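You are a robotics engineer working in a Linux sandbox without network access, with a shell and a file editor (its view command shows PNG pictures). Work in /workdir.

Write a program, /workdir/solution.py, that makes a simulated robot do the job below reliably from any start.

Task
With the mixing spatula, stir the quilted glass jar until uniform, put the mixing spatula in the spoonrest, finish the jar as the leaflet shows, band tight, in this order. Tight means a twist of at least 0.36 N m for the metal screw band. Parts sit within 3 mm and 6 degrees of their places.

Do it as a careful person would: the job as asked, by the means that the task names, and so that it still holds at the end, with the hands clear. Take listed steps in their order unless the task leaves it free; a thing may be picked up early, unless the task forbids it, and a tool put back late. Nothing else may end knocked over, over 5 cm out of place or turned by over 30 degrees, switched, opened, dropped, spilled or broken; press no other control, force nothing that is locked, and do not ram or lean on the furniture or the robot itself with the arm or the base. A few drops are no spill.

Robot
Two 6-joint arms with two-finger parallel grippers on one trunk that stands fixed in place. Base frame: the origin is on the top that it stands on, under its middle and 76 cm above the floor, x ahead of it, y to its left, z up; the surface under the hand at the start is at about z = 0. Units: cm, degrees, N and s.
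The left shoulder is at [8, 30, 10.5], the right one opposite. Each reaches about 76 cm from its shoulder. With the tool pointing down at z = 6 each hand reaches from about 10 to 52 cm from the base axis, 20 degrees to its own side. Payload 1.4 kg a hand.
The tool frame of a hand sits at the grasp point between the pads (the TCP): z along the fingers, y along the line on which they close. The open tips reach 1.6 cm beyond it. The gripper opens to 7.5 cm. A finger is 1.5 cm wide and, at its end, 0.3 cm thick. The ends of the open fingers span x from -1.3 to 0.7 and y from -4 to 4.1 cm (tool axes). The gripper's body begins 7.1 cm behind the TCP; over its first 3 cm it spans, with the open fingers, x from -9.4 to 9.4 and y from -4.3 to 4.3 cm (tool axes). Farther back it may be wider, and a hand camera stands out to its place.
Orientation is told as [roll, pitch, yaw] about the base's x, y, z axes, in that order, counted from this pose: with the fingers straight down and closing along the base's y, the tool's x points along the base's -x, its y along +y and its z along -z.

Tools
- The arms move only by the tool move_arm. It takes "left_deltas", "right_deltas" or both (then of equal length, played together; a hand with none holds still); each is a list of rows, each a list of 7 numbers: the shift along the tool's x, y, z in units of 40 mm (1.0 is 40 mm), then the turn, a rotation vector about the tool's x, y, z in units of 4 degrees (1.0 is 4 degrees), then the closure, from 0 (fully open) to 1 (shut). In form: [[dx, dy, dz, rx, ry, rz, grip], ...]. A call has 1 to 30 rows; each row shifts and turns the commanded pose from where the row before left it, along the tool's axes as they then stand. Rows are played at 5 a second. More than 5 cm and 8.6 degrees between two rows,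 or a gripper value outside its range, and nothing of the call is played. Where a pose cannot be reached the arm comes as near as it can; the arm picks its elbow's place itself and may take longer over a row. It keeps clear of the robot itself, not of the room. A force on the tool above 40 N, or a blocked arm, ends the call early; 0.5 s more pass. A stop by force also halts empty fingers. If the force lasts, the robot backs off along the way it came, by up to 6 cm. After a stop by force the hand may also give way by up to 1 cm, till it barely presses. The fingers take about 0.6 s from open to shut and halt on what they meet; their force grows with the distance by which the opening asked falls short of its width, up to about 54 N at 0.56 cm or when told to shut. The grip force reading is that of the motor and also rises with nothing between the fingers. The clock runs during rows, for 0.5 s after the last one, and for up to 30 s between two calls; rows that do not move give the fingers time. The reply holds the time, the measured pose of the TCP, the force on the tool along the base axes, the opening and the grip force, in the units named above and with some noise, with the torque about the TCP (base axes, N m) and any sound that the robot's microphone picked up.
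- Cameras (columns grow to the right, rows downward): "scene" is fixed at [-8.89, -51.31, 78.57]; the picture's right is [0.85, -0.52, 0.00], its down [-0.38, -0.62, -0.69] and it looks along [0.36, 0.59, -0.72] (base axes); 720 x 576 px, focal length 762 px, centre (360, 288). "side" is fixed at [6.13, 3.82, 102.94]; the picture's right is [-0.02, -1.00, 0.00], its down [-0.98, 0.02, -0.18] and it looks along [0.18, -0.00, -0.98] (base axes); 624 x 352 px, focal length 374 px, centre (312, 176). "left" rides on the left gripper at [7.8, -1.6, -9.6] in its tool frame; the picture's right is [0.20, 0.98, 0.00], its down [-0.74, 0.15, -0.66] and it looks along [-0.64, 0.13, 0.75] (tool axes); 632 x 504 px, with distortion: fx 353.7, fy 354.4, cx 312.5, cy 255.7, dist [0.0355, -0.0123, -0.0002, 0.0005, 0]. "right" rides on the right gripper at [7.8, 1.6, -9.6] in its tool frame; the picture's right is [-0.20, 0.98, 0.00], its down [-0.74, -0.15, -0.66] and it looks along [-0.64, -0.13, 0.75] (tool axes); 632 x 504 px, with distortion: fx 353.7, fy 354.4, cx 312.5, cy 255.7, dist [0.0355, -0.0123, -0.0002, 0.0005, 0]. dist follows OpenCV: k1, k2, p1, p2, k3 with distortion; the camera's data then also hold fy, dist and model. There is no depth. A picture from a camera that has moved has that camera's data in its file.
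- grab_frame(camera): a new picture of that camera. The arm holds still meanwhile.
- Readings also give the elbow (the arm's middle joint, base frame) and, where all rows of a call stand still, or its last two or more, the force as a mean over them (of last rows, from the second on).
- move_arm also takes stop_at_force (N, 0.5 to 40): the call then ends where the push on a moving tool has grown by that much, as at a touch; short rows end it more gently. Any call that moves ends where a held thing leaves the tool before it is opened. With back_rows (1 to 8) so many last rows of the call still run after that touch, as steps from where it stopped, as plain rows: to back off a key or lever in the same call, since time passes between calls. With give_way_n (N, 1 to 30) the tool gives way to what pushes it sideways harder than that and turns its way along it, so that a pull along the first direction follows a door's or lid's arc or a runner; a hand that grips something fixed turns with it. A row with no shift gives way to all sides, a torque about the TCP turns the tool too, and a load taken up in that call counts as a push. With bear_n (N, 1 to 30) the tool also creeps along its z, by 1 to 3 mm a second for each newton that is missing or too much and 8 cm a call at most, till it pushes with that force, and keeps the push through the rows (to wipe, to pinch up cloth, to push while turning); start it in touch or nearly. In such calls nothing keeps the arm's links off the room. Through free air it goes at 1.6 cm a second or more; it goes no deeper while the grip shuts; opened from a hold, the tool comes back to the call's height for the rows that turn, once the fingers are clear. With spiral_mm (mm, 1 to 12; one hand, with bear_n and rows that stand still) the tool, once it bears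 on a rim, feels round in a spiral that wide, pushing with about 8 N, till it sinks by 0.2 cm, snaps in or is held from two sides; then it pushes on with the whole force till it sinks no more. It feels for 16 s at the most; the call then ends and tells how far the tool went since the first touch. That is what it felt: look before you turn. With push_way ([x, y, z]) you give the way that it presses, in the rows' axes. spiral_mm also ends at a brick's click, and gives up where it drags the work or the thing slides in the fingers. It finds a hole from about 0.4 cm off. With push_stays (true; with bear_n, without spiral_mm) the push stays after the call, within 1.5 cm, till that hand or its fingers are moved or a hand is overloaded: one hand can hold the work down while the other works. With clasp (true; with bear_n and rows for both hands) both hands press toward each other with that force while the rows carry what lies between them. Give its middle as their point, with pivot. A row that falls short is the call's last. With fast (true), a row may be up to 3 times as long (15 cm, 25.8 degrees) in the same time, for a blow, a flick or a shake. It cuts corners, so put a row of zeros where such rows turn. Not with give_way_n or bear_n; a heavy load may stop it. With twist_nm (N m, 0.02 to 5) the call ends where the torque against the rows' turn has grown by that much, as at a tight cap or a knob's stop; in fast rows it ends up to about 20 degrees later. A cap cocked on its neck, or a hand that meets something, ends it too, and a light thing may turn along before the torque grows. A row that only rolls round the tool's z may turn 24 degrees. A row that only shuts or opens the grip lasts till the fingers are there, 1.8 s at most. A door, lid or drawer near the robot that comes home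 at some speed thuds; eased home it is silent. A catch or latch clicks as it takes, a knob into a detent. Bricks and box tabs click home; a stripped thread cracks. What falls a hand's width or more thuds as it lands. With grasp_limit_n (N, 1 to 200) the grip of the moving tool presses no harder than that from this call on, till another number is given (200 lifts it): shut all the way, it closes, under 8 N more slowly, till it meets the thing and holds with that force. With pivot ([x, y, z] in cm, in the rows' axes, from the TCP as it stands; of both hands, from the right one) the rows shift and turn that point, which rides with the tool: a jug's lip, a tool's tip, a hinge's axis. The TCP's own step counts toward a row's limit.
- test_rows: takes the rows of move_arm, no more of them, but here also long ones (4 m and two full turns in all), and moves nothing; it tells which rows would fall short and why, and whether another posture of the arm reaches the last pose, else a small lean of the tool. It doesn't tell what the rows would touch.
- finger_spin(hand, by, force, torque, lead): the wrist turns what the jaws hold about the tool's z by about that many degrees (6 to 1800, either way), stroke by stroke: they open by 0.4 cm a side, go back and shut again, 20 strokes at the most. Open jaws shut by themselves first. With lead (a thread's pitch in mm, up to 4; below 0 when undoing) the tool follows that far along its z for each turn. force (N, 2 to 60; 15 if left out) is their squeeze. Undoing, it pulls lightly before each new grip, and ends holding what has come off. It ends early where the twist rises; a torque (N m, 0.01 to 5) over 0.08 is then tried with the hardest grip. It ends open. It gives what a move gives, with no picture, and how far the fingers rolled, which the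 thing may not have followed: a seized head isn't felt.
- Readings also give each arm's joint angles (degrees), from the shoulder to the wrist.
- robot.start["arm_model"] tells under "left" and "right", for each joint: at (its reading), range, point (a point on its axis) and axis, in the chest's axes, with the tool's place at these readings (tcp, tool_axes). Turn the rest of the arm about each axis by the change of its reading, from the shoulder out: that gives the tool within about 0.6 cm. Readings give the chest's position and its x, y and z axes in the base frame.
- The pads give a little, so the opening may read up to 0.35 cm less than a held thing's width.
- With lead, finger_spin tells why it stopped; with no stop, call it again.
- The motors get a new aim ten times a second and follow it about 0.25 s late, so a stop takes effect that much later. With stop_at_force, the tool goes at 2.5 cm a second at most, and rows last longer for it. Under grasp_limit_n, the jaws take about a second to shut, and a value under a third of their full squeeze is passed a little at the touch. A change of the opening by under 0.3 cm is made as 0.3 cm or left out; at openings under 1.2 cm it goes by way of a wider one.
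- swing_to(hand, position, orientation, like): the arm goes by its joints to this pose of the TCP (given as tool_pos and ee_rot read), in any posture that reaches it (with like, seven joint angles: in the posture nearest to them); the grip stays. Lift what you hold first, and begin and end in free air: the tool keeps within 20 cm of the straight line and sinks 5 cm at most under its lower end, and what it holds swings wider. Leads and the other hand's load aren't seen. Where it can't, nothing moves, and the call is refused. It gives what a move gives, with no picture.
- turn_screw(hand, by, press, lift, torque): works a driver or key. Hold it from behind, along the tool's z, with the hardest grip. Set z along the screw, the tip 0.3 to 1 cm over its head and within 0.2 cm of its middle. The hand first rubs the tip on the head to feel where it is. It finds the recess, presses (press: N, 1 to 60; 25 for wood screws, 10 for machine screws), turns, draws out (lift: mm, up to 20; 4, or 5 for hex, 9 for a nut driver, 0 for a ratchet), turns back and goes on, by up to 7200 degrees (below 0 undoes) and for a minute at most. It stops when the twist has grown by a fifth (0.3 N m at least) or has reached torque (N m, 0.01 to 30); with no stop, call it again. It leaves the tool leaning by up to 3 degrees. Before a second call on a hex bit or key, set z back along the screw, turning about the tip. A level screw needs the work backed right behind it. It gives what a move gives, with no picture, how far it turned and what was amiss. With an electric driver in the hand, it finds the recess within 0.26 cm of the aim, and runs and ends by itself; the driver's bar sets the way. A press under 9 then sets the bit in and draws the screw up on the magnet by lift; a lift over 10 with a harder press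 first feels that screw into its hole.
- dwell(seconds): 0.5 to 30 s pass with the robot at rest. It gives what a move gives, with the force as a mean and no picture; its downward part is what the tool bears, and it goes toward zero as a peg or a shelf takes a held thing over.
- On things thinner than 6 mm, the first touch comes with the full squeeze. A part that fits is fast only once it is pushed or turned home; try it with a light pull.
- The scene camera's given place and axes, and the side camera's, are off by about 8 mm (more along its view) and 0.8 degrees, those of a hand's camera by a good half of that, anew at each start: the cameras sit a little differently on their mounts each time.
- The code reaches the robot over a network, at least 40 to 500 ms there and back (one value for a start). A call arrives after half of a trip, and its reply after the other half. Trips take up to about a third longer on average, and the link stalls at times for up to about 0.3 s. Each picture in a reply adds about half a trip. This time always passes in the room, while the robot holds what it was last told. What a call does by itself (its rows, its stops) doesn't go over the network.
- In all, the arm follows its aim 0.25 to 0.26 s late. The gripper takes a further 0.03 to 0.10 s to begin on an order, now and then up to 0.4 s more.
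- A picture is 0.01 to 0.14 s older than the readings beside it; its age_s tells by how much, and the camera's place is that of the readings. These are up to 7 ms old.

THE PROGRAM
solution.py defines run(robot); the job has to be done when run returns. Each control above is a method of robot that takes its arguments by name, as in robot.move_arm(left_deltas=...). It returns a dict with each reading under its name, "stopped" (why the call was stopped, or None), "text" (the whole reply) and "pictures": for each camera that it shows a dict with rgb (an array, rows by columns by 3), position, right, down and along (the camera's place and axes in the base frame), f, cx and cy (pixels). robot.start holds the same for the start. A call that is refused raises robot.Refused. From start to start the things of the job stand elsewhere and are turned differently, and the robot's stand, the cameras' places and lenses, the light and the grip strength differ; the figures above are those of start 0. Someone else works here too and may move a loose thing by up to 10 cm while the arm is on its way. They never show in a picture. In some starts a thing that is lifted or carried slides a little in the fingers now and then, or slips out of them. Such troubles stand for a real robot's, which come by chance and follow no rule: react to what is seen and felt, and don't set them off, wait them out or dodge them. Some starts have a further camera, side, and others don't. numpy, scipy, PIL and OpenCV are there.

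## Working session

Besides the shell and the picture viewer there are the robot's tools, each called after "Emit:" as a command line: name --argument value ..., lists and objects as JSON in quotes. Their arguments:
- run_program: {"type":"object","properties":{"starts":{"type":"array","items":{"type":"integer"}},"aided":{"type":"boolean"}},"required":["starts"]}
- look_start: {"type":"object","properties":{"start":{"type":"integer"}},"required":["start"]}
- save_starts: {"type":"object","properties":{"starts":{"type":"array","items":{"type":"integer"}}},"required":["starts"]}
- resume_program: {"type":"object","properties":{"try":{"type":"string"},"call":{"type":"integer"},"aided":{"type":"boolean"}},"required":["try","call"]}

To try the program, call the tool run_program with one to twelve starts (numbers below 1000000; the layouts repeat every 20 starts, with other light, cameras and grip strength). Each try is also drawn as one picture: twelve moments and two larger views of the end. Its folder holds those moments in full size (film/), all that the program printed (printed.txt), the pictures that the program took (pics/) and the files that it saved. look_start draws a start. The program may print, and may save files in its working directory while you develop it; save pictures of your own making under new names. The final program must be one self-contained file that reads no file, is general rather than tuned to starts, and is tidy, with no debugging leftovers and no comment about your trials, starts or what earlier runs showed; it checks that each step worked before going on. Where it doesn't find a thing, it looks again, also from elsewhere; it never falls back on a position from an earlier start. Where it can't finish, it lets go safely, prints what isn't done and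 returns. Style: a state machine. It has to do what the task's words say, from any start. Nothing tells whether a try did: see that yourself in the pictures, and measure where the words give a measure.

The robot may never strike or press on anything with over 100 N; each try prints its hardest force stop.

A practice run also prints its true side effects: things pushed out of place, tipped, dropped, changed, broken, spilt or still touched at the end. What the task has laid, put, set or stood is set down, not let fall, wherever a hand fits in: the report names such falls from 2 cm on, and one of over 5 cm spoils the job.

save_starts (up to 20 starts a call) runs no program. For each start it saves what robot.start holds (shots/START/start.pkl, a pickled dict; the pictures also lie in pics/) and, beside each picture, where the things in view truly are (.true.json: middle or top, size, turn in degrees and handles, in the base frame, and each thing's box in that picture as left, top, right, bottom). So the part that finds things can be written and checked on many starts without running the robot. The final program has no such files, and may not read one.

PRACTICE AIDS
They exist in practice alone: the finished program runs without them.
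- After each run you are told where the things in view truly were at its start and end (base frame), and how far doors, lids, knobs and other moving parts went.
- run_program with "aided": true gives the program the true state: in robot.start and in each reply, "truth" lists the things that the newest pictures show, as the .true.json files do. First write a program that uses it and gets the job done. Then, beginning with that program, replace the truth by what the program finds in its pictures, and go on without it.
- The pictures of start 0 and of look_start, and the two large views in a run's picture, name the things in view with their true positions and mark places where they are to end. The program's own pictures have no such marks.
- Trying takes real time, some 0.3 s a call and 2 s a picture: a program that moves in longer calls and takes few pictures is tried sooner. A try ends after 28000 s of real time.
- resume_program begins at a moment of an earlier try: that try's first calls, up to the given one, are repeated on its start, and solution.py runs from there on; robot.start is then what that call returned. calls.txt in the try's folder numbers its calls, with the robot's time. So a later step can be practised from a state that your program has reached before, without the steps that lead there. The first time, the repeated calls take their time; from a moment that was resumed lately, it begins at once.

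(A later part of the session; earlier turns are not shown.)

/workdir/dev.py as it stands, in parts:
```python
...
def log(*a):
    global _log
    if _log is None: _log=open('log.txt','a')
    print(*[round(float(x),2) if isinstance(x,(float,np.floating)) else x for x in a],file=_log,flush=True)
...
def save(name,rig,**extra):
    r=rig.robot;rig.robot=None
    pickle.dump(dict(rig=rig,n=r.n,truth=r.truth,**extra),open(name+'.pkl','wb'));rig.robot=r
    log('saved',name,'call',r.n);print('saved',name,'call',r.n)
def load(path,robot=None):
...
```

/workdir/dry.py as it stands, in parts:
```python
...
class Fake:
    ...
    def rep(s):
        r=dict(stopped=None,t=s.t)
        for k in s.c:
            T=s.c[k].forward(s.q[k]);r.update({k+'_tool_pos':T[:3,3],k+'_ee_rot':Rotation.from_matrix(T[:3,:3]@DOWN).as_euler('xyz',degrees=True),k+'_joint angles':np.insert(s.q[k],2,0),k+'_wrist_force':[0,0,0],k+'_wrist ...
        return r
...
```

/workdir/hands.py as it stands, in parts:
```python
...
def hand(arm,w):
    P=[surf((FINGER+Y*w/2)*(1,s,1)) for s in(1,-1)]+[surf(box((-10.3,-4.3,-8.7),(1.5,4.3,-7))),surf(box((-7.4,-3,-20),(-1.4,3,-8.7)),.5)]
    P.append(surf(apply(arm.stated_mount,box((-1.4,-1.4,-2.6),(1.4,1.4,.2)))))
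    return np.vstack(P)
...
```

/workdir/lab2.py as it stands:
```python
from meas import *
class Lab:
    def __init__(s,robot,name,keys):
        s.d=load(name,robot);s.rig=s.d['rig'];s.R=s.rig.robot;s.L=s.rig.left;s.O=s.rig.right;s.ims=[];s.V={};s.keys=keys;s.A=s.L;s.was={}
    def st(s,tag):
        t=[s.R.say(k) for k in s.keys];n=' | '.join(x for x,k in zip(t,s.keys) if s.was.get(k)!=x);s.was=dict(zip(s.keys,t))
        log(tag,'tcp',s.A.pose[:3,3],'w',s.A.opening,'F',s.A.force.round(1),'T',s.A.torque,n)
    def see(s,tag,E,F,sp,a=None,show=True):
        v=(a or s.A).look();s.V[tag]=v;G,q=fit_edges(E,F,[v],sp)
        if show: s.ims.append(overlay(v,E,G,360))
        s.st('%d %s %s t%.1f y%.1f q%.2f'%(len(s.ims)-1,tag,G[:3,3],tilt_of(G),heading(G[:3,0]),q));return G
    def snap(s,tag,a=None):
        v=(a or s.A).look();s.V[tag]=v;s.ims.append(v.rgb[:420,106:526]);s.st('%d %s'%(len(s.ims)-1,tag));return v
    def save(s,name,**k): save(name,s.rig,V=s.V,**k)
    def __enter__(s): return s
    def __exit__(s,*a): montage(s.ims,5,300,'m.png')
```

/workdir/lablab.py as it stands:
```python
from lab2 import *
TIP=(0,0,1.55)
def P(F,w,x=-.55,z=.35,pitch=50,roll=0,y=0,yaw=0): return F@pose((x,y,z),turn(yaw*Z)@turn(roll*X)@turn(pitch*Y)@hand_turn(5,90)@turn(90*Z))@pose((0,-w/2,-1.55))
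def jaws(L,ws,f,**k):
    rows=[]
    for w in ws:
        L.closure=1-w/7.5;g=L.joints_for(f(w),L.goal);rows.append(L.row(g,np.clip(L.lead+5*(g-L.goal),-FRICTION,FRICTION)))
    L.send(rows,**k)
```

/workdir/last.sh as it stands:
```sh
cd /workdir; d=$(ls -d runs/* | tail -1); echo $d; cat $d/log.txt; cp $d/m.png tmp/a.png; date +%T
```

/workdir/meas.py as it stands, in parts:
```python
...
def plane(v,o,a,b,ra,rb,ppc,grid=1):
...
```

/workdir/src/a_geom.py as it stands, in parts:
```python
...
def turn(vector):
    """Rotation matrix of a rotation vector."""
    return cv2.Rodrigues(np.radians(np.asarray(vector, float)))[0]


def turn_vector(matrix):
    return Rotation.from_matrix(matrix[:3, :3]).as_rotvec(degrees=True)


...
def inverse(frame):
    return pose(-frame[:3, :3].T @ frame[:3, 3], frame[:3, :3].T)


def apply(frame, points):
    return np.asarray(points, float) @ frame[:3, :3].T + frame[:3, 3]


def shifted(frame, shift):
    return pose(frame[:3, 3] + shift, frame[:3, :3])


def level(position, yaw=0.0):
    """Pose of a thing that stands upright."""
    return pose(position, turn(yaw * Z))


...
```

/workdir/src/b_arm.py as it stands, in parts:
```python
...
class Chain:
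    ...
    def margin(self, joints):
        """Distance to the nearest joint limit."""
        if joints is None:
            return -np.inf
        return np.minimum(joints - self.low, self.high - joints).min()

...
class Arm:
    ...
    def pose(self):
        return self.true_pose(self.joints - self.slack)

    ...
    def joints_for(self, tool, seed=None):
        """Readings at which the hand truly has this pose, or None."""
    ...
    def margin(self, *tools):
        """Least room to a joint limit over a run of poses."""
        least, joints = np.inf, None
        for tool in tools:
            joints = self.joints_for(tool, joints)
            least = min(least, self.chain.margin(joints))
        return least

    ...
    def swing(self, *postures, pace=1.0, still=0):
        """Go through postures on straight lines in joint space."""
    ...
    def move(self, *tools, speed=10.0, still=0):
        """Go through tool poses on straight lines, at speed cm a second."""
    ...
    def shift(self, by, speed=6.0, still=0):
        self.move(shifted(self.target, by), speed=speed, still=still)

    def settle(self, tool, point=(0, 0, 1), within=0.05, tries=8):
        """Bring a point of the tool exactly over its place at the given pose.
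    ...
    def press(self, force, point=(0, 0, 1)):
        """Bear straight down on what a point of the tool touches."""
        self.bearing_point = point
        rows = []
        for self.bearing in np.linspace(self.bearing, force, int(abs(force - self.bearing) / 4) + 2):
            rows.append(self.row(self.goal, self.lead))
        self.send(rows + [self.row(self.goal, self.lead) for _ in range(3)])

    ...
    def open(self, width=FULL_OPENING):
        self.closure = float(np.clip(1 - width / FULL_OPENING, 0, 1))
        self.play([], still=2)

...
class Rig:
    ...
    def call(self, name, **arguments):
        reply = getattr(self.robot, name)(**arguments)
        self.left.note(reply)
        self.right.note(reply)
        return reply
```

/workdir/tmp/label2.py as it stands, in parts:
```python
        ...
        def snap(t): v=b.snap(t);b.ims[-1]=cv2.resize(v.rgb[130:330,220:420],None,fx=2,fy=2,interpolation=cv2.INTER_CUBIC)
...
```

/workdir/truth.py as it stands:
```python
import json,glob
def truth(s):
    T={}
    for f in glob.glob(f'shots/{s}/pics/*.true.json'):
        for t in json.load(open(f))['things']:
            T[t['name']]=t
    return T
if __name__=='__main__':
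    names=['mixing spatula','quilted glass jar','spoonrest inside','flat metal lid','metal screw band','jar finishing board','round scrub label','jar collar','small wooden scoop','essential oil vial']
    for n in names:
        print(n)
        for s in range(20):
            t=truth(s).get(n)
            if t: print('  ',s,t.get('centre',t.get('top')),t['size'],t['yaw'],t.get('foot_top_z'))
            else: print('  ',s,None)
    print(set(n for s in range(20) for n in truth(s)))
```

View /workdir/tmp/a.png

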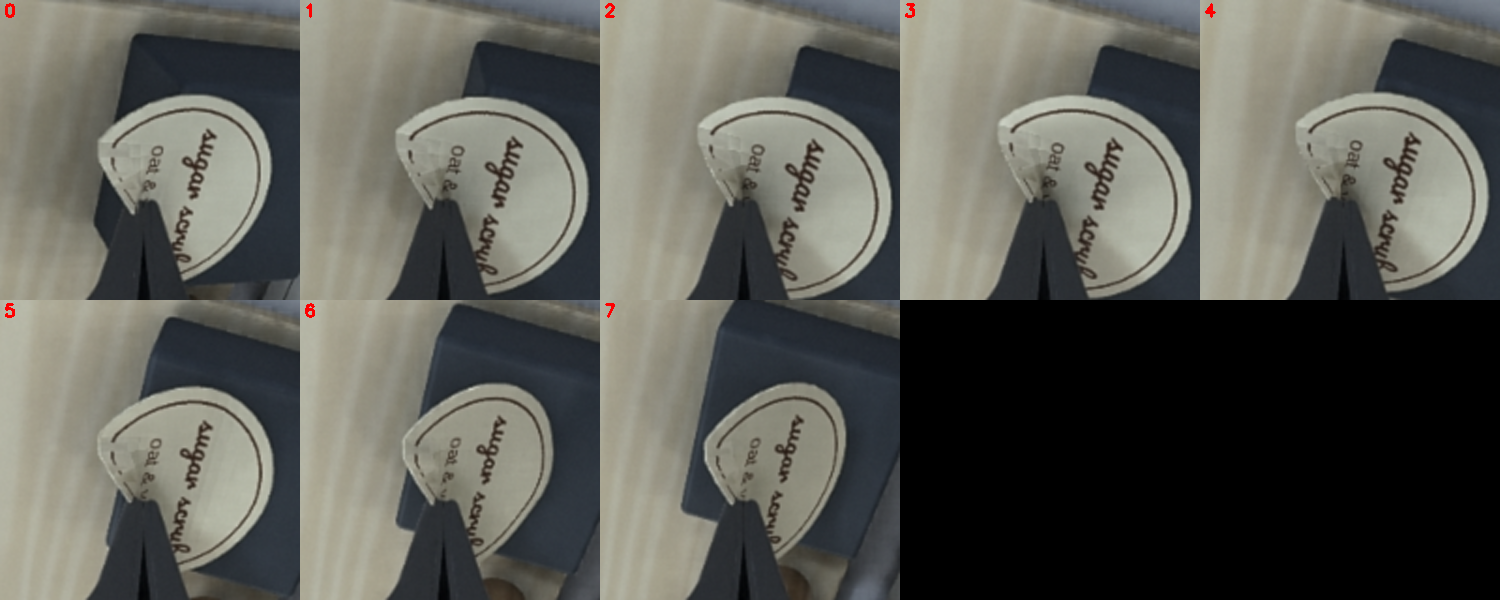

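```bash
cd /workdir && cat > solution.py <<'E'
import sys; sys.path.insert(0,'/workdir')
from lablab import *
def run(robot):
    with Lab(robot,'032_start8/prelabel',('label','band','board')) as b:
        L,R=b.L,b.O;band=b.d['band'];lab=b.d['lab']
        top=level(band[:3,3]+1.35*Z,0)
        def obs(t): v=b.snap(t,R);b.ims[-1]=plane(v,top[:3,3],X,Y,(-4.5,4.5),(-4,5),40,0)
        def own(t): v=b.snap(t);b.ims[-1]=v.rgb[80:320,200:440]
        L.move(P(lab,3,z=2,x=-.8),P(lab,3,x=-.8),speed=3,still=1)
        jaws(L,(2.6,2.2,1.8,1.4,1,.6,0,0,0),lambda w:P(lab,w,x=-.8),grasp_limit_n=54);own('shut')
        dy=apply(inverse(lab)@L.pose,TIP)[1];log('dy',dy)
        L.move(P(lab,0,-.7,.8,90),P(lab,0,.9,2.5,90),speed=3,still=3);own('peel')
        if L.force[2]<-2: return
        L.move(P(lab,0,z=9,pitch=45),P(top,0,x=1,y=12,z=3,pitch=45),P(top,0,x=-1.4,y=dy,z=1.9,pitch=45),still=2)
        def meas(tag):
            tip=apply(L.pose,TIP);F=b.see(tag,LABEL_FRONT,pose(tip,turn(8*Y))@pose((1.4,-dy,-.25)),[.25,.08,.08,4,8,0],R)
            log('  tip',tip,'in label',apply(inverse(F),tip),'rot',turn_vector(F),'edge-top',apply(F,2.4*X)-top[:3,3]);return F
        F=meas('lab');e=apply(F,2.4*X)
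        T=shifted(L.pose,top[:3,3]+[2.4,0,.6]-e);pt=apply(inverse(L.pose),e)
        L.move(T,speed=2);L.settle(T,pt);F=meas('lab2')
        tip=apply(L.pose,TIP)-top[:3,3]
        L.dip(tip[2]-.35,TIP);obs('down');log('tip',apply(L.pose,TIP)-top[:3,3])
        b.save('labeldown',band=band)
        x,y,_=apply(L.pose,TIP)-top[:3,3]
        L.move(P(top,0,x+.3,.1,100,y=y),speed=3,still=1);own('p100')
        L.dip(.3,TIP);L.goal=L.joints;L.press(5,TIP);own('press');T=L.target
        for ws in((.4,.8,.8,.8),(1.2,1.6,1.6,1.6),(2,2.5,2.5,2.5),(3,3.5,3.5,3.5)): jaws(L,ws,lambda w:T@pose((0,-w/2,0)));own('open')
        L.press(0,TIP);L.shift(1.5*Z,speed=2);own('up')
        b.save('labelfree',band=band)
E
cp solution.py tmp/label5.py; python3 dry.py
```

```text
saved labeldown call 211Traceback (most recent call last):
  File "/workdir/dry.py", line 28, in <module>
    f=Fake();runpy.run_path('/workdir/solution.py')['run'](f);print('dry ok',round(f.t),'s')
             ~~~~~~~~~~~~~~~~~~~~~~~~~~~~~~~~~~~~~~~~~~~~~^^^
  File "/workdir/solution.py", line 25, in run
    L.move(P(top,0,x+.3,.1,100,y=y),speed=3,still=1);own('p100')
    ~~~~~~^^^^^^^^^^^^^^^^^^^^^^^^^^^^^^^^^^^^^^^^^^
  File "/workdir/src/b_arm.py", line 250, in move
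    self.follow(path, still)
    ~~~~~~~~~~~^^^^^^^^^^^^^
  File "/workdir/src/b_arm.py", line 238, in follow
    raise StepFailed(f"the {self.side} hand cannot reach {tool[:3, 3].round(1)}")
core.StepFailed: the left hand cannot reach [29.5  5.  11.8]
```

Emit:
resume_program --try "032_start8" --call 199 --aided true

```text
start 8: the program crashed; ended at 382 s after 13 calls; force stops 0; side effects: none; picture: runs/039_start8/film.png
truly, at the start (base frame, cm): mixing spatula middle [24.7, -13.4, 0.3], turned -8.0 degrees; quilted glass jar middle [31.1, 5.1, 5.1], turned -90.0 degrees; spoonrest inside top [42.0, -7.5, 0.4], turned -90.0 degrees; flat metal lid middle [26.0, 14.8, 2.1], turned -86.0 degrees; round scrub label middle [42.6, 30.9, 3.9], turned -88.0 degrees; jar collar middle [41.9, 12.6, 1.7], turned -88.0 degrees; small wooden scoop middle [46.0, 24.6, 4.5], turned -88.0 degrees; essential oil vial middle [46.1, 19.1, 3.6], turned -88.0 degrees; metal screw band middle [28.5, 24.9, 0.8], turned -60.0 degrees; jar finishing board middle [42.5, 20.0, 2.0], turned -88.0 degrees; lid middle [33.5, 41.5, 7.5], turned -80.0 degrees; vanilla cap middle [26.0, 34.5, 9.8], turned -78.0 degrees; medium measuring spoon middle [30.9, -25.0, 0.6], turned 7.0 degrees; small measuring spoon middle [29.1, -29.9, 0.5], turned -2.0 degrees; lavender oil bottle middle [33.5, 41.5, 4.0], turned -80.0 degrees; vanilla extract bottle middle [26.0, 34.5, 5.1], turned -78.0 degrees
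truly, at the end (base frame, cm): mixing spatula middle [24.7, -13.4, 0.3], turned -8.0 degrees; quilted glass jar middle [30.7, 5.5, 5.1], turned -157.0 degrees; spoonrest inside top [42.0, -7.5, 0.4], turned -90.0 degrees; flat metal lid middle [30.7, 5.4, 10.2], turned -156.0 degrees; round scrub label middle [43.3, 31.0, 3.9], turned -90.0 degrees; jar collar middle [42.1, 12.7, 1.7], turned -90.0 degrees; small wooden scoop middle [46.5, 24.6, 4.5], turned -91.0 degrees; essential oil vial middle [46.5, 19.1, 3.6], turned -90.0 degrees; metal screw band middle [30.7, 5.5, 9.7], turned -64.0 degrees; large measuring spoon middle [31.5, -4.2, 0.9], turned 20.0 degrees; wooden lid rest middle [26.0, 14.8, 1.0], turned -86.0 degrees; spoonrest middle [42.0, -7.5, 0.6], turned -90.0 degrees; jar finishing board middle [42.9, 20.1, 2.0], turned -90.0 degrees; medium measuring spoon middle [30.9, -25.0, 0.6], turned 7.0 degrees; jar leaflet middle [59.5, 7.6, 13.3], turned -90.0 degrees; vanilla cap middle [26.0, 34.5, 9.8], turned -78.0 degrees
saved labeldown call 212
Traceback (most recent call last):
  File "solution.py", line 25, in run
    L.move(P(top,0,x+.3,.1,100,y=y),speed=3,still=1);own('p100')
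    ~~~~~~^^^^^^^^^^^^^^^^^^^^^^^^^^^^^^^^^^^^^^^^^^
  File "/workdir/src/b_arm.py", line 250, in move
    self.follow(path, still)
    ~~~~~~~~~~~^^^^^^^^^^^^^
  File "/workdir/src/b_arm.py", line 238, in follow
    raise StepFailed(f"the {self.side} hand cannot reach {tool[:3, 3].round(1)}")
core.StepFailed: the left hand cannot reach [28.7  5.3 11.8]
```

```bash
cd /workdir && bash last.sh
```

```text
runs/039_start8
0 shut tcp [40.04 30.55  4.63] w 0.0 F [-1.8  0.2 -0.4] T [-0.03  0.   -0.01] label [43.3, 31.0, 3.7] y-90.0 t0 | band [30.7, 5.5, 9.7] y-64.0 t0 | board [42.9, 20.1, 2.0] y-90.0 t0
dy 0.07
1 peel tcp [43.15 30.54  7.6 ] w 0.0 F [-1.9  0.  -0.6] T [0.   0.   0.02] label [43.3, 31.0, 3.9] y-90.0 t0
2 lab [31.4   5.2  11.03] t28.4 y-0.5 q0.50 tcp [27.83  5.28 12.93] w 0.0 F [ 0.4  1.9 -0.5] T [-0.03  0.03 -0.05] 
  tip [28.91  5.42 11.83] in label [-2.57  0.16 -0.48] rot [ 4.2  28.09 -1.53] edge-top [ 3.13 -0.09 -0.28]
3 lab2 [29.46  5.38 11.92] t14.9 y0.0 q0.19 tcp [27.09  5.36 13.55] w 0.0 F [0.2 0.2 0.1] T [-0.02  0.03 -0.02] 
  tip [28.18  5.5  12.45] in label [-1.36  0.08  0.28] rot [-9.34 11.64  0.97] edge-top [1.43 0.11 1.25]
4 down tcp [27.14  5.23 11.68] w 0.0 F [-0.   0.4  0.4] T [-0.02  0.02 -0.01] 
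tip [-2.18  0.17  0.39]
saved labeldown call 212
21:52:50
```

View /workdir/tmp/a.png

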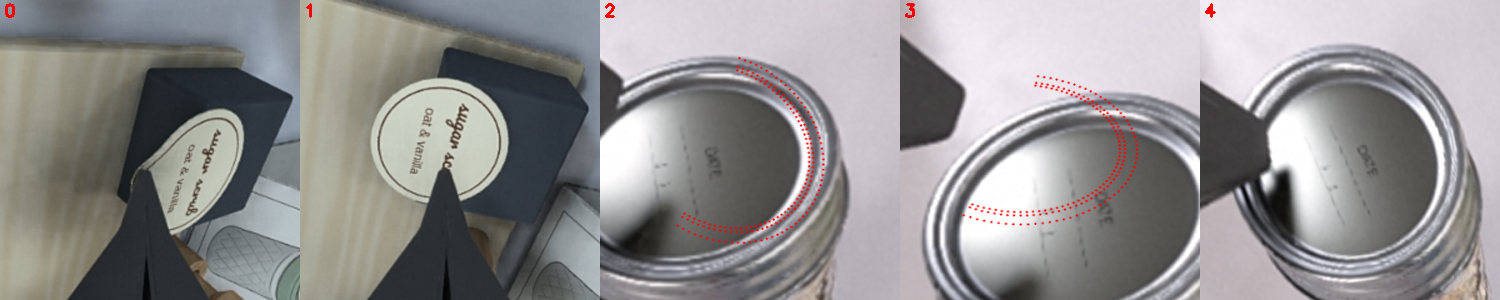

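```bash
cd /workdir; cat > t.py <<'E'
from lablab import *
from hands import *
d=load('039_start8/labeldown');L,R=d['rig'].left,d['rig'].right;band=d['band'];top=level(band[:3,3]+1.35*Z)
tree=cKDTree(apply(R.pose,hand(R,7.5)));HL=hand(L,3)
for yaw in(-60,-30,0,20):
    q=L.goal
    for p in(45,75,90,100):
        T=P(top@level((0,0,0),yaw),0,-1,.1,p);q=L.joints_for(T,q);print(yaw,p,q.round(),round(L.chain.margin(q)),tree.query(apply(T,HL))[0].min().round(1))
E
python3 t.py
```

```text
-60 45 [ 51. -26. 144.  16.  89. -95.] 23 7.3
-60 75 [ 54.  -2. 111.  55.  93. -95.] 23 5.9
-60 90 [ 54.  12.  94.  73.  94. -95.] 15 4.5
-60 100 [ 55.  21.  82.  86.  95. -94.] 2 3.3
-30 45 [ 67. -12. 133.  22. 119. -60.] 42 5.5
-30 75 [ 58.   7. 101.  60. 101. -62.] 28 3.5
-30 90 [ 54.  19.  84.  78.  94. -65.] 10 2.2
-30 100 [ 52.  29.  71.  91.  90. -67.] -3 0.7
0 45 [ 70.  10. 108.  49. 133. -22.] 39 2.4
0 75 [ 58.  18.  87.  71. 105. -31.] 17 1.1
0 90 [ 52.  26.  74.  83.  92. -37.] 5 1.5
0 100 [ 49.  34.  64.  92.  85. -41.] -4 1.4
20 45 [ 68.  25.  87.  72. 134.   3.] 16 0.3
20 75 [ 56.  26.  76.  79. 105. -12.] 9 0.3
20 90 [ 50.  30.  68.  86.  91. -19.] 2 0.7
20 100 [ 46.  34.  62.  91.  82. -24.] -3 0.6
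```

```bash
cd /workdir && cat > solution.py <<'E'
import sys; sys.path.insert(0,'/workdir')
from lablab import *
def run(robot):
    with Lab(robot,'032_start8/prelabel',('label','band','board')) as b:
        L,R=b.L,b.O;band=b.d['band'];lab=b.d['lab']
        top=level(band[:3,3]+1.35*Z,-30)
        def obs(t): v=b.snap(t,R);b.ims[-1]=plane(v,top[:3,3],X,Y,(-4.5,4.5),(-4,5),40,0)
        def own(t): v=b.snap(t);b.ims[-1]=v.rgb[80:320,200:440]
        def low(w,x,z): return P(lab,-w,x,z)
        L.move(low(3,-3.2,1),low(3,-3.2,-1.05),low(3,-1.55,-1.05),low(3,-.9,.35),speed=3,still=1);own('under')
        jaws(L,(2.5,2,1.5,1,.5,0,0,0),lambda w:low(w,-.9,.35),grasp_limit_n=54);own('shut')
        dy=apply(inverse(lab)@L.pose,TIP)[1];log('dy',dy)
        L.move(P(lab,0,-.7,.8,90),P(lab,0,.9,2.5,90),speed=3,still=3);own('peel')
        if L.force[2]<-2: return
        L.move(P(lab,0,z=9,pitch=45),shifted(P(top,0,z=3,pitch=45,yaw=20),[3,12,0]),P(top,0,x=-1.4,y=dy,z=1.9,pitch=45),still=2)
        def meas(tag):
            tip=apply(L.pose,TIP);F=b.see(tag,LABEL_FRONT,pose(tip,top[:3,:3]@turn(8*Y))@pose((1.2,-dy,-.25)),[.25,.08,.08,4,8,0],R)
            log('  tip in label',apply(inverse(F),tip),'rot',turn_vector(inverse(top)@F),'edge-top',apply(inverse(top)@F,2.4*X));return F
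        F=meas('lab');e=apply(F,2.4*X)
        T=shifted(L.pose,apply(top,[2.4,0,.6])-e);pt=apply(inverse(L.pose),e)
        L.move(T,speed=2);L.settle(T,pt);F=meas('lab2')
        tip=apply(inverse(top)@L.pose,TIP)
        L.dip(tip[2]-.35,TIP);obs('down');x,y,z=apply(inverse(top)@L.pose,TIP);log('tip',x,y,z)
        b.save('labeldown',band=band,top=top)
        L.move(P(top,0,x+.3,.1,90,y=y),speed=3,still=1);own('p90')
        L.dip(.3,TIP);L.goal=L.joints;L.press(5,TIP);own('press');T=L.target
        for ws in((.4,.8,.8,.8),(1.2,1.6,1.6,1.6),(2,2.5,2.5,2.5),(3,3.5,3.5,3.5)): jaws(L,ws,lambda w:T@pose((0,-w/2,0)));own('open')
        L.press(0,TIP);L.shift(1.5*Z,speed=2);own('up')
        b.save('labelfree',band=band,top=top)
E
cp solution.py tmp/label5.py; python3 dry.py 2>&1 | tail -3
```

```text
saved labeldown call 211
saved labelfree call 227
dry ok 39 s
```

Emit:
resume_program --try "032_start8" --call 199 --aided true

```text
start 8: the program ran to its end; ended at 368 s after 6 calls; force stops 0; side effects: jar label is still touched; jar label does not stay where it was left; picture: runs/040_start8/film.png
truly, at the start (base frame, cm): mixing spatula middle [24.7, -13.4, 0.3], turned -8.0 degrees; quilted glass jar middle [31.1, 5.1, 5.1], turned -90.0 degrees; spoonrest inside top [42.0, -7.5, 0.4], turned -90.0 degrees; flat metal lid middle [26.0, 14.8, 2.1], turned -86.0 degrees; round scrub label middle [42.6, 30.9, 3.9], turned -88.0 degrees; jar collar middle [41.9, 12.6, 1.7], turned -88.0 degrees; small wooden scoop middle [46.0, 24.6, 4.5], turned -88.0 degrees; essential oil vial middle [46.1, 19.1, 3.6], turned -88.0 degrees; metal screw band middle [28.5, 24.9, 0.8], turned -60.0 degrees; jar finishing board middle [42.5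, 20.0, 2.0], turned -88.0 degrees; lid middle [33.5, 41.5, 7.5], turned -80.0 degrees; vanilla cap middle [26.0, 34.5, 9.8], turned -78.0 degrees; medium measuring spoon middle [30.9, -25.0, 0.6], turned 7.0 degrees; small measuring spoon middle [29.1, -29.9, 0.5], turned -2.0 degrees; lavender oil bottle middle [33.5, 41.5, 4.0], turned -80.0 degrees; vanilla extract bottle middle [26.0, 34.5, 5.1], turned -78.0 degrees
truly, at the end (base frame, cm): mixing spatula middle [24.7, -13.4, 0.3], turned -8.0 degrees; quilted glass jar middle [30.7, 5.5, 5.1], turned -157.0 degrees; spoonrest inside top [42.0, -7.5, 0.4], turned -90.0 degrees; flat metal lid middle [30.7, 5.4, 10.2], turned -156.0 degrees; round scrub label middle [43.8, 31.0, 5.6], turned -88.0 degrees; jar collar middle [43.1, 12.8, 2.0], turned -89.0 degrees; small wooden scoop middle [47.3, 24.7, 5.4], turned -88.0 degrees; essential oil vial middle [47.4, 19.2, 4.2], turned -89.0 degrees; metal screw band middle [30.7, 5.5, 9.7], turned -64.0 degrees; jar finishing board middle [43.7, 20.2, 2.6], turned -88.0 degrees; large measuring spoon middle [31.5, -4.2, 0.9], turned 20.0 degrees; brown sugar tub lid middle [48.5, 43.5, 7.2], turned -76.0 degrees; lid middle [33.5, 41.5, 7.5], turned -80.0 degrees; brown sugar tub middle [48.5, 43.5, 3.8], turned -76.0 degrees; lavender oil bottle middle [33.5, 41.5, 4.0], turned -80.0 degrees; spoonrest middle [42.0, -7.5, 0.6], turned -90.0 degrees
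```

```bash
cd /workdir && bash last.sh
```

```text
runs/040_start8
0 under tcp [41.47 30.48  5.99] w 2.99 F [-0.5 -1.  -0.4] T [-0.01 -0.03 -0.01] label [42.6, 30.9, 4.3] y-88.0 t0 | band [30.7, 5.5, 9.7] y-64.0 t0 | board [42.5, 20.0, 2.0] y-88.0 t0
1 shut tcp [40.55 30.6   5.36] w 0.02 F [ 2.1 -0.1  0.4] T [ 0.25  0.04 -0.06] label [42.9, 31.0, 4.3] y-89.0 t0 | board [42.8, 20.1, 2.0] y-89.0 t0
dy 0.11
2 peel tcp [42.89 30.58  7.21] w 0.02 F [-2.1 -0.2 -2.5] T [ 0.02 -0.01 -0.08] label [43.8, 31.0, 5.6] y-88.0 t3 | board [43.7, 20.2, 2.6] y-88.0 t3
21:56:08
```

View /workdir/tmp/a.png

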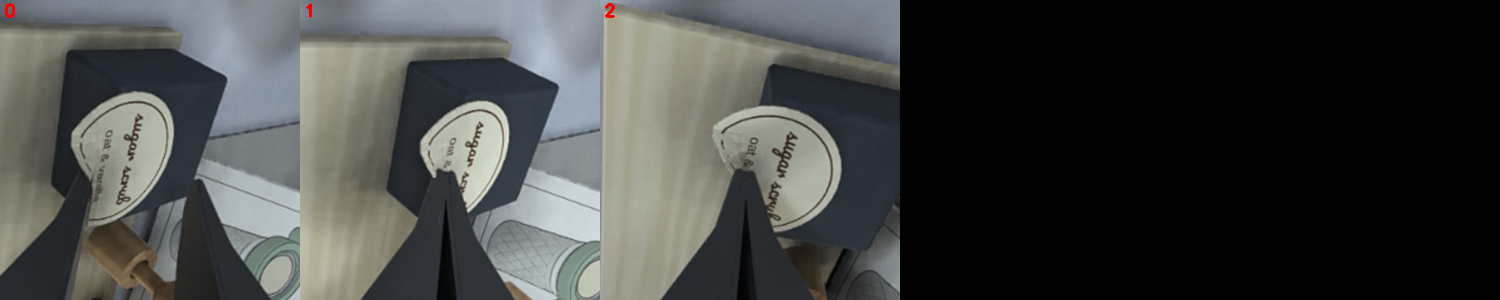

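```bash
cd /workdir; python3 - <<'E'
s=open('tmp/label5.py').read()
a=s.index("        def low(");b=s.index("        def meas")
s=s[:a]+'''        dy=apply(inverse(lab)@L.pose,TIP)[1];log('dy',dy)
        L.move(P(lab,0,-.6,.8,95),P(lab,0,1.4,2.5,95),speed=3,still=3);own('peel')
        if L.force[2]<-2: return
        L.move(P(lab,0,1,4.5,80),P(lab,0,z=9,pitch=45))
        R.press(0,TIP);R.move(shifted(R.target,3*Z),shifted(R.target,[0,-4,9]));qobs=b.d['qobs'];R.closure=0.;R.swing(R.goal-[8,10,0,0,0,0],qobs-[0,15,0,0,-10,0],qobs,still=2)
        band=b.see('band',BAND,band,[.3,.3,.1,0,0,0],R);top=level(band[:3,3]+1.35*Z,-30)
        L.move(shifted(P(top,0,z=3,pitch=45,yaw=20),[3,12,0]),P(top,0,x=-1.4,y=dy,z=1.9,pitch=45),still=2)
'''+s[b:]
s=s.replace('032_start8/prelabel','037_start8/pinched')
open('solution.py','w').write(s);open('tmp/label6.py','w').write(s)
E
python3 dry.py 2>&1 | tail -3
```

```text
saved labeldown call 221
saved labelfree call 237
dry ok 49 s
```

Emit:
resume_program --try "037_start8" --call 207 --aided true

```text
start 8: the program ran to its end; ended at 384 s after 2 calls; force stops 0; side effects: finish board is still touched; jar label is still touched; picture: runs/041_start8/film.png
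truly, at the start (base frame, cm): mixing spatula middle [24.7, -13.4, 0.3], turned -8.0 degrees; quilted glass jar middle [31.1, 5.1, 5.1], turned -90.0 degrees; spoonrest inside top [42.0, -7.5, 0.4], turned -90.0 degrees; flat metal lid middle [26.0, 14.8, 2.1], turned -86.0 degrees; round scrub label middle [42.6, 30.9, 3.9], turned -88.0 degrees; jar collar middle [41.9, 12.6, 1.7], turned -88.0 degrees; small wooden scoop middle [46.0, 24.6, 4.5], turned -88.0 degrees; essential oil vial middle [46.1, 19.1, 3.6], turned -88.0 degrees; metal screw band middle [28.5, 24.9, 0.8], turned -60.0 degrees; jar finishing board middle [42.5, 20.0, 2.0], turned -88.0 degrees; lid middle [33.5, 41.5, 7.5], turned -80.0 degrees; vanilla cap middle [26.0, 34.5, 9.8], turned -78.0 degrees; medium measuring spoon middle [30.9, -25.0, 0.6], turned 7.0 degrees; small measuring spoon middle [29.1, -29.9, 0.5], turned -2.0 degrees; lavender oil bottle middle [33.5, 41.5, 4.0], turned -80.0 degrees; vanilla extract bottle middle [26.0, 34.5, 5.1], turned -78.0 degrees
truly, at the end (base frame, cm): mixing spatula middle [24.7, -13.4, 0.3], turned -8.0 degrees; quilted glass jar middle [30.7, 5.5, 5.1], turned -157.0 degrees; flat metal lid middle [30.7, 5.4, 10.2], turned -156.0 degrees; round scrub label middle [43.9, 30.9, 4.9], turned -88.0 degrees; jar collar middle [42.0, 12.7, 1.7], turned -89.0 degrees; small wooden scoop middle [46.3, 24.7, 4.5], turned -90.0 degrees; essential oil vial middle [46.4, 19.2, 3.6], turned -90.0 degrees; metal screw band middle [30.7, 5.5, 9.7], turned -64.0 degrees; jar finishing board middle [42.8, 20.1, 2.0], turned -89.0 degrees; brown sugar tub lid middle [48.5, 43.5, 7.2], turned -76.0 degrees; brown sugar tub middle [48.5, 43.5, 3.8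], turned -76.0 degrees; lid middle [33.5, 41.5, 7.5], turned -80.0 degrees; lavender oil bottle middle [33.5, 41.5, 4.0], turned -80.0 degrees; wooden lid rest middle [26.0, 14.8, 1.0], turned -86.0 degrees; jar leaflet middle [59.5, 7.6, 13.3], turned -90.0 degrees; vanilla extract bottle middle [26.0, 34.5, 5.1], turned -78.0 degrees
```

```bash
cd /workdir && bash last.sh
```

```text
runs/041_start8
dy -0.04
0 peel tcp [43.28 30.51  6.55] w 0.02 F [-2.2  0.1 -2.8] T [-0.03  0.01 -0.04] label [43.9, 30.9, 4.9] y-88.0 t15 | band [30.7, 5.5, 9.7] y-64.0 t0 | board [42.8, 20.1, 2.0] y-89.0 t0
22:02:51
```

View /workdir/tmp/a.png

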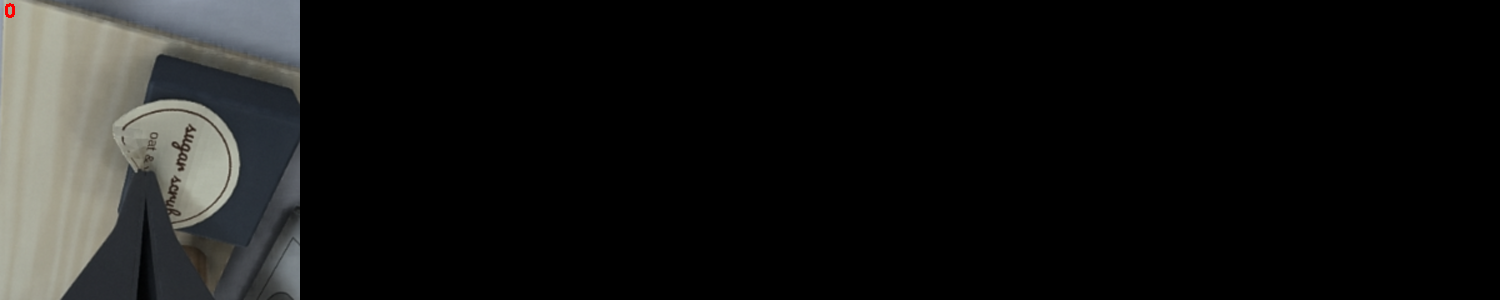

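```bash
cd /workdir && cat > solution.py <<'E'
import sys; sys.path.insert(0,'/workdir')
from lablab import *
def run(robot):
    with Lab(robot,'037_start8/pinched',('label','board')) as b:
        L,R=b.L,b.O;lab=b.d['lab']
        def own(t): v=b.snap(t);b.ims[-1]=v.rgb[100:280,230:410];log('    lag',L.joints-L.goal-L.lead,'q4',L.joints[3],'tip',apply(inverse(lab)@L.pose,TIP),b.R.T('label')['size'])
        L.move(P(lab,0,-.6,.8,95),P(lab,0,1.4,2.5,95),speed=3,still=3);log(b.R.last['text'][-300:]);own('peel')
        b.rig.call('dwell',seconds=2);own('wait')
        for k in((1.4,3,90),(1.4,3.6,85),(1.4,4.2,80),(1.4,5,75),(1.4,6,70)):
            L.move(P(lab,0,*k),speed=3,still=3);own(str(k))
E
python3 dry.py 2>&1 | tail -3
```

```text
    L.move(P(lab,0,-.6,.8,95),P(lab,0,1.4,2.5,95),speed=3,still=3);log(b.R.last['text'][-300:]);own('peel')
                                                                       ~~~~~~~~^^^^^^^^
KeyError: 'text'
```

```bash
cd /workdir && sed -i "s/r=dict(stopped=None,t=s.t)/r=dict(stopped=None,t=s.t,text='')/" dry.py && python3 dry.py 2>&1 | tail -3
```

```text
dry ok 15 s
```

Emit:
resume_program --try "037_start8" --call 207 --aided true

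```text
start 8: the program ran to its end; ended at 399 s after 14 calls; force stops 0; side effects: finish board is still touched; jar label is still touched; picture: runs/042_start8/film.png
truly, at the start (base frame, cm): mixing spatula middle [24.7, -13.4, 0.3], turned -8.0 degrees; quilted glass jar middle [31.1, 5.1, 5.1], turned -90.0 degrees; spoonrest inside top [42.0, -7.5, 0.4], turned -90.0 degrees; flat metal lid middle [26.0, 14.8, 2.1], turned -86.0 degrees; round scrub label middle [42.6, 30.9, 3.9], turned -88.0 degrees; jar collar middle [41.9, 12.6, 1.7], turned -88.0 degrees; small wooden scoop middle [46.0, 24.6, 4.5], turned -88.0 degrees; essential oil vial middle [46.1, 19.1, 3.6], turned -88.0 degrees; metal screw band middle [28.5, 24.9, 0.8], turned -60.0 degrees; jar finishing board middle [42.5, 20.0, 2.0], turned -88.0 degrees; lid middle [33.5, 41.5, 7.5], turned -80.0 degrees; vanilla cap middle [26.0, 34.5, 9.8], turned -78.0 degrees; medium measuring spoon middle [30.9, -25.0, 0.6], turned 7.0 degrees; small measuring spoon middle [29.1, -29.9, 0.5], turned -2.0 degrees; lavender oil bottle middle [33.5, 41.5, 4.0], turned -80.0 degrees; vanilla extract bottle middle [26.0, 34.5, 5.1], turned -78.0 degrees
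truly, at the end (base frame, cm): mixing spatula middle [24.7, -13.4, 0.3], turned -8.0 degrees; quilted glass jar middle [30.7, 5.5, 5.1], turned -157.0 degrees; flat metal lid middle [30.7, 5.4, 10.2], turned -156.0 degrees; round scrub label middle [44.8, 31.1, 9.0], turned -88.0 degrees; jar collar middle [42.0, 12.7, 1.7], turned -89.0 degrees; small wooden scoop middle [46.3, 24.7, 4.5], turned -90.0 degrees; essential oil vial middle [46.4, 19.2, 3.6], turned -90.0 degrees; metal screw band middle [30.7, 5.5, 9.7], turned -64.0 degrees; jar finishing board middle [42.8, 20.1, 2.0], turned -89.0 degrees; brown sugar tub lid middle [48.5, 43.5, 7.2], turned -76.0 degrees; lid middle [33.5, 41.5, 7.5], turned -80.0 degrees; brown sugar tub middle [48.5, 43.5, 3.8], turned -76.0 degrees; lavender oil bottle middle [33.5, 41.5, 4.0], turned -80.0 degrees; wooden lid rest middle [26.0, 14.8, 1.0], turned -86.0 degrees; jar leaflet middle [59.5, 7.6, 13.3], turned -90.0 degrees; vanilla cap middle [26.0, 34.5, 9.8], turned -78.0 degrees
```

```bash
cd /workdir && bash last.sh
```

```text
runs/042_start8
0
right_grip_force: 45.8
right_joint angles: [42.2, 58.1, 0.0, 44.3, 58.6, 52.0, -64.8]
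right_elbow: [24.11, -13.61, 24.51]
left joints allow a turn about the tool's z of: [30.0, -210.0]
chest position: [-0.01, 0.01, 10.5]
chest axes: [[1.0, 0.0, 0.0003], [0.0, 1.0, 0.0001], [-0.0003, -0.0001, 1.0]]
0 peel tcp [43.25 30.59  6.64] w 0.02 F [-2.2  0.1 -2.6] T [-0.02  0.   -0.04] label [43.9, 31.0, 5.0] y-88.0 t19 | board [42.8, 20.1, 2.0] y-89.0 t0
    lag [ 0.18  0.97  0.78  0.69 -0.4  -0.54] q4 78.35 tip [ 0.68 -0.    1.41] [4.8, 4.8, 0.0]
1 wait tcp [43.26 30.6   6.65] w 0.02 F [-0.4 -0.1 -0.5] T [-0.02  0.04 -0.05] label [43.9, 31.1, 5.0] y-88.0 t19
    lag [ 0.17  0.93  0.74  0.67 -0.38 -0.56] q4 78.33 tip [0.69 0.01 1.41] [4.8, 4.8, 0.0]
2 (1.4, 3, 90) tcp [43.78 30.63  8.06] w 0.02 F [ 2.  -0.   0.6] T [ 0.    0.02 -0.01] label [44.6, 31.1, 5.7] y-87.0 t41
    lag [-0.37  1.02 -0.6   0.49 -0.62 -0.46] q4 71.15 tip [1.41 0.01 2.81] [4.8, 4.8, 0.0]
3 (1.4, 3.6, 85) tcp [43.57 30.52  8.74] w 0.02 F [ 1.2 -0.1  0.1] T [ 0.01  0.01 -0.03] label [44.6, 31.1, 6.4] y-87.0 t35
    lag [-0.2   0.62 -0.2   0.24 -0.61 -0.28] q4 65.11 tip [ 1.35 -0.09  3.49] [4.8, 4.8, 0.0]
4 (1.4, 4.2, 80) tcp [43.45 30.54  9.3 ] w 0.02 F [ 2.1 -0.3  0.2] T [-0.03  0.03  0.01] label [44.7, 31.1, 7.1] y-87.0 t32
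    lag [-0.26  0.72 -0.24  0.25 -0.5  -0.22] q4 59.37 tip [ 1.35 -0.06  4.08] [4.8, 4.8, 0.0]
5 (1.4, 5, 75) tcp [43.38 30.57 10.13] w 0.02 F [ 1.6 -0.2  0.7] T [-0.03 -0.02  0.01] label [44.8, 31.1, 7.9] y-88.0 t33
    lag [-0.27  0.83 -0.5   0.42 -0.52 -0.4 ] q4 54.27 tip [ 1.42 -0.03  4.93] [4.8, 4.8, 0.0]
6 (1.4, 6, 70) tcp [43.23 30.53 11.12] w 0.02 F [1.4 0.1 0.4] T [-0.03  0.03  0.01] label [44.8, 31.1, 9.0] y-88.0 t32
    lag [-0.21  0.66 -0.39  0.33 -0.55 -0.18] q4 49.35 tip [ 1.4  -0.06  5.96] [4.8, 4.8, 0.0]
22:19:21
```

View /workdir/tmp/a.png

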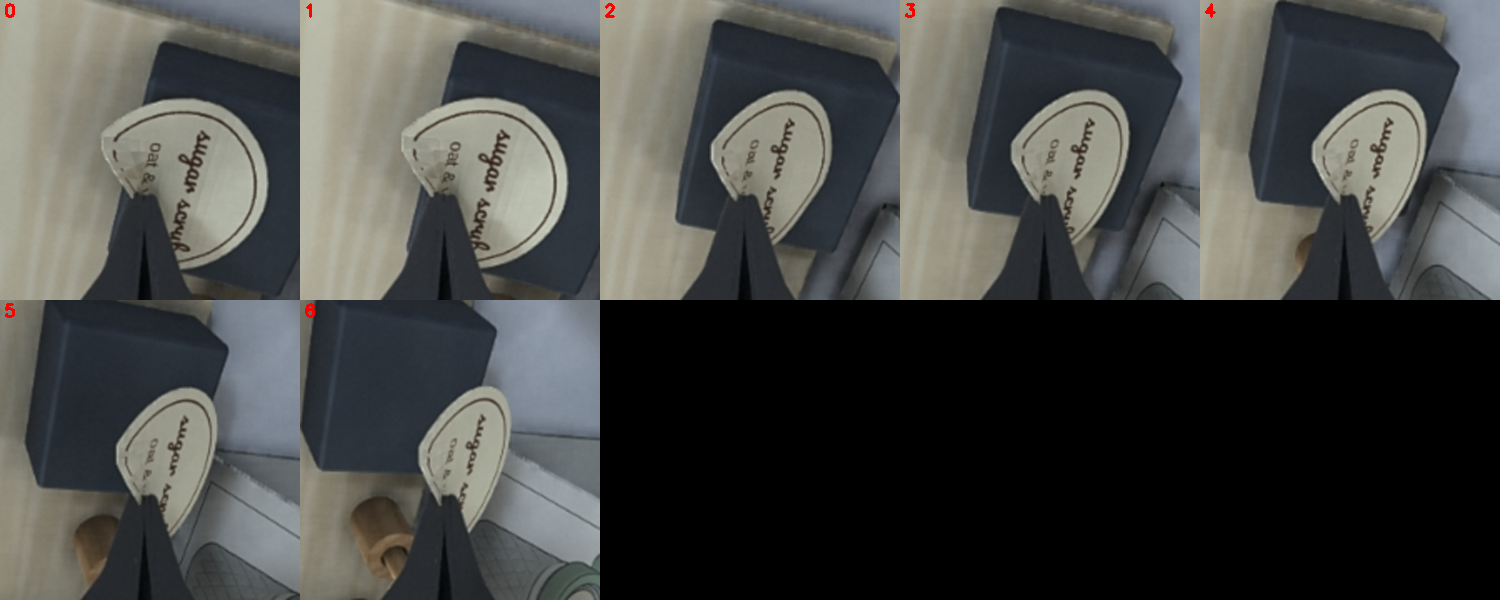

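```bash
cd /workdir; python3 - <<'E'
s=open('tmp/label6.py').read()
s=s.replace("P(lab,0,1.4,2.5,95),speed=3,still=3);","P(lab,0,1.4,2.5,95),P(lab,0,1.8,3.6,88),speed=2,still=3);b.rig.call('dwell',seconds=.6);")
open('solution.py','w').write(s);open('tmp/label6.py','w').write(s)
E
python3 dry.py 2>&1 | tail -1
```

```text
dry ok 50 s
```

Emit:
resume_program --try "037_start8" --call 207 --aided true

```text
start 8: the program ran to its end; ended at 438 s after 32 calls; force stops 0; side effects: none; picture: runs/043_start8/film.png
truly, at the start (base frame, cm): mixing spatula middle [24.7, -13.4, 0.3], turned -8.0 degrees; quilted glass jar middle [31.1, 5.1, 5.1], turned -90.0 degrees; spoonrest inside top [42.0, -7.5, 0.4], turned -90.0 degrees; flat metal lid middle [26.0, 14.8, 2.1], turned -86.0 degrees; round scrub label middle [42.6, 30.9, 3.9], turned -88.0 degrees; jar collar middle [41.9, 12.6, 1.7], turned -88.0 degrees; small wooden scoop middle [46.0, 24.6, 4.5], turned -88.0 degrees; essential oil vial middle [46.1, 19.1, 3.6], turned -88.0 degrees; metal screw band middle [28.5, 24.9, 0.8], turned -60.0 degrees; jar finishing board middle [42.5, 20.0, 2.0], turned -88.0 degrees; lid middle [33.5, 41.5, 7.5], turned -80.0 degrees; vanilla cap middle [26.0, 34.5, 9.8], turned -78.0 degrees; medium measuring spoon middle [30.9, -25.0, 0.6], turned 7.0 degrees; small measuring spoon middle [29.1, -29.9, 0.5], turned -2.0 degrees; lavender oil bottle middle [33.5, 41.5, 4.0], turned -80.0 degrees; vanilla extract bottle middle [26.0, 34.5, 5.1], turned -78.0 degrees
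truly, at the end (base frame, cm): mixing spatula middle [24.7, -13.4, 0.3], turned -8.0 degrees; quilted glass jar middle [30.8, 5.5, 5.1], turned -157.0 degrees; spoonrest inside top [42.0, -7.5, 0.4], turned -90.0 degrees; flat metal lid middle [30.7, 5.5, 10.2], turned -153.0 degrees; round scrub label middle [30.8, 5.5, 10.4], turned -117.0 degrees; jar collar middle [42.0, 12.7, 1.7], turned -89.0 degrees; small wooden scoop middle [46.3, 24.7, 4.5], turned -90.0 degrees; essential oil vial middle [46.4, 19.2, 3.6], turned -90.0 degrees; metal screw band middle [30.8, 5.5, 9.7], turned -64.0 degrees; large measuring spoon middle [31.5, -4.2, 0.9], turned 20.0 degrees; wooden lid rest middle [26.0, 14.8, 1.0], turned -86.0 degrees; spoonrest middle [42.0, -7.5, 0.6], turned -90.0 degrees; jar finishing board middle [42.8, 20.1, 2.0], turned -89.0 degrees; medium measuring spoon middle [30.9, -25.0, 0.6], turned 7.0 degrees; jar leaflet middle [59.5, 7.6, 13.3], turned -90.0 degrees; vanilla cap middle [26.0, 34.5, 9.8], turned -78.0 degrees
saved labeldown call 223
saved labelfree call 239
```

```bash
cd /workdir && bash last.sh
```

```text
runs/043_start8
dy -0.04
0 peel tcp [44.09 30.6   8.7 ] w 0.02 F [1.6 0.1 0.2] T [-0.04  0.04 -0.03] label [44.8, 31.1, 6.4] y-87.0 t43 | band [30.7, 5.5, 9.7] y-64.0 t0 | board [42.8, 20.1, 2.0] y-89.0 t0
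1 band [30.36  5.18  8.83] t0.0 y0.0 q0.68 tcp [40.69 30.41 13.83] w 0.02 F [1.  0.  0.5] T [ 0.01  0.03 -0.02] label [43.1, 31.0, 12.3] y-87.0 t28
2 lab [30.27  5.11 11.22] t19.4 y-29.8 q0.91 tcp [27.98  6.33 12.92] w 0.02 F [-0.2  1.  -0.4] T [ 0.04 -0.01  0.01] label [30.7, 5.5, 11.4] y-119.0 t22
  tip in label [-1.62  0.06  0.07] rot [ 0.14 19.42  0.13] edge-top [ 2.22 -0.1   0.24]
3 lab2 [30.42  5.1  11.28] t23.2 y-29.4 q0.92 tcp [28.18  6.34 13.08] w 0.02 F [-0.6  1.6 -1.4] T [-0.01 -0.01 -0.02] label [30.8, 5.5, 11.5] y-119.0 t25
  tip in label [-1.63  0.12  0.05] rot [ 0.36 23.19  0.52] edge-top [ 2.3  -0.02  0.15]
4 down tcp [28.25  6.18 11.96] w 0.02 F [-0.7  1.   1.8] T [-0.05  0.03  0.02] label [31.0, 5.3, 10.7] y-119.0 t2 | band [30.7, 5.4, 9.7] y-64.0 t0
tip -1.28 -0.03 0.65
saved labeldown call 223
5 p90 tcp [29.61  5.55 12.51] w 0.02 F [-1.5  0.1  1.3] T [ 0.02 -0.03  0.  ] label [31.2, 5.4, 10.8] y-120.0 t1 | band [30.8, 5.5, 9.7] y-65.0 t0
6 press tcp [29.64  5.54 12.5 ] w 0.02 F [-0.5  0.4  4.4] T [-0.04 -0.01 -0.03] label [31.2, 5.5, 10.8] y-119.0 t0
7 open tcp [29.18  5.89 12.08] w 0.81 F [ 1.8 -1.4  3.6] T [ 0.03 -0.03  0.  ] label [31.0, 5.4, 10.7] y-125.0 t0
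8 open tcp [28.92  5.86 11.87] w 1.6 F [ 1.7 -1.4  2.4] T [-0.01  0.03 -0.01] label [30.9, 5.5, 10.4] y-119.0 t0 | band [30.8, 5.5, 9.7] y-64.0 t0
9 open tcp [28.86  5.78 11.88] w 2.48 F [ 2.  -1.7  2.3] T [-0.04 -0.01  0.02] label [30.6, 5.5, 10.4] y-117.0 t2 | band [30.5, 5.5, 9.8] y-64.0 t2
10 open tcp [28.66  5.79 11.99] w 3.49 F [ 2.2 -1.7  3.2] T [-0.04 -0.04  0.03] label [30.0, 5.7, 10.6] y-115.0 t5 | band [30.0, 5.7, 9.9] y-64.0 t5
11 up tcp [28.16  6.57 13.77] w 3.49 F [ 0.1  0.  -0.4] T [-0.04  0.01 -0.04] label [30.8, 5.5, 10.4] y-117.0 t0 | band [30.8, 5.5, 9.7] y-64.0 t0
saved labelfree call 239
22:29:59
```

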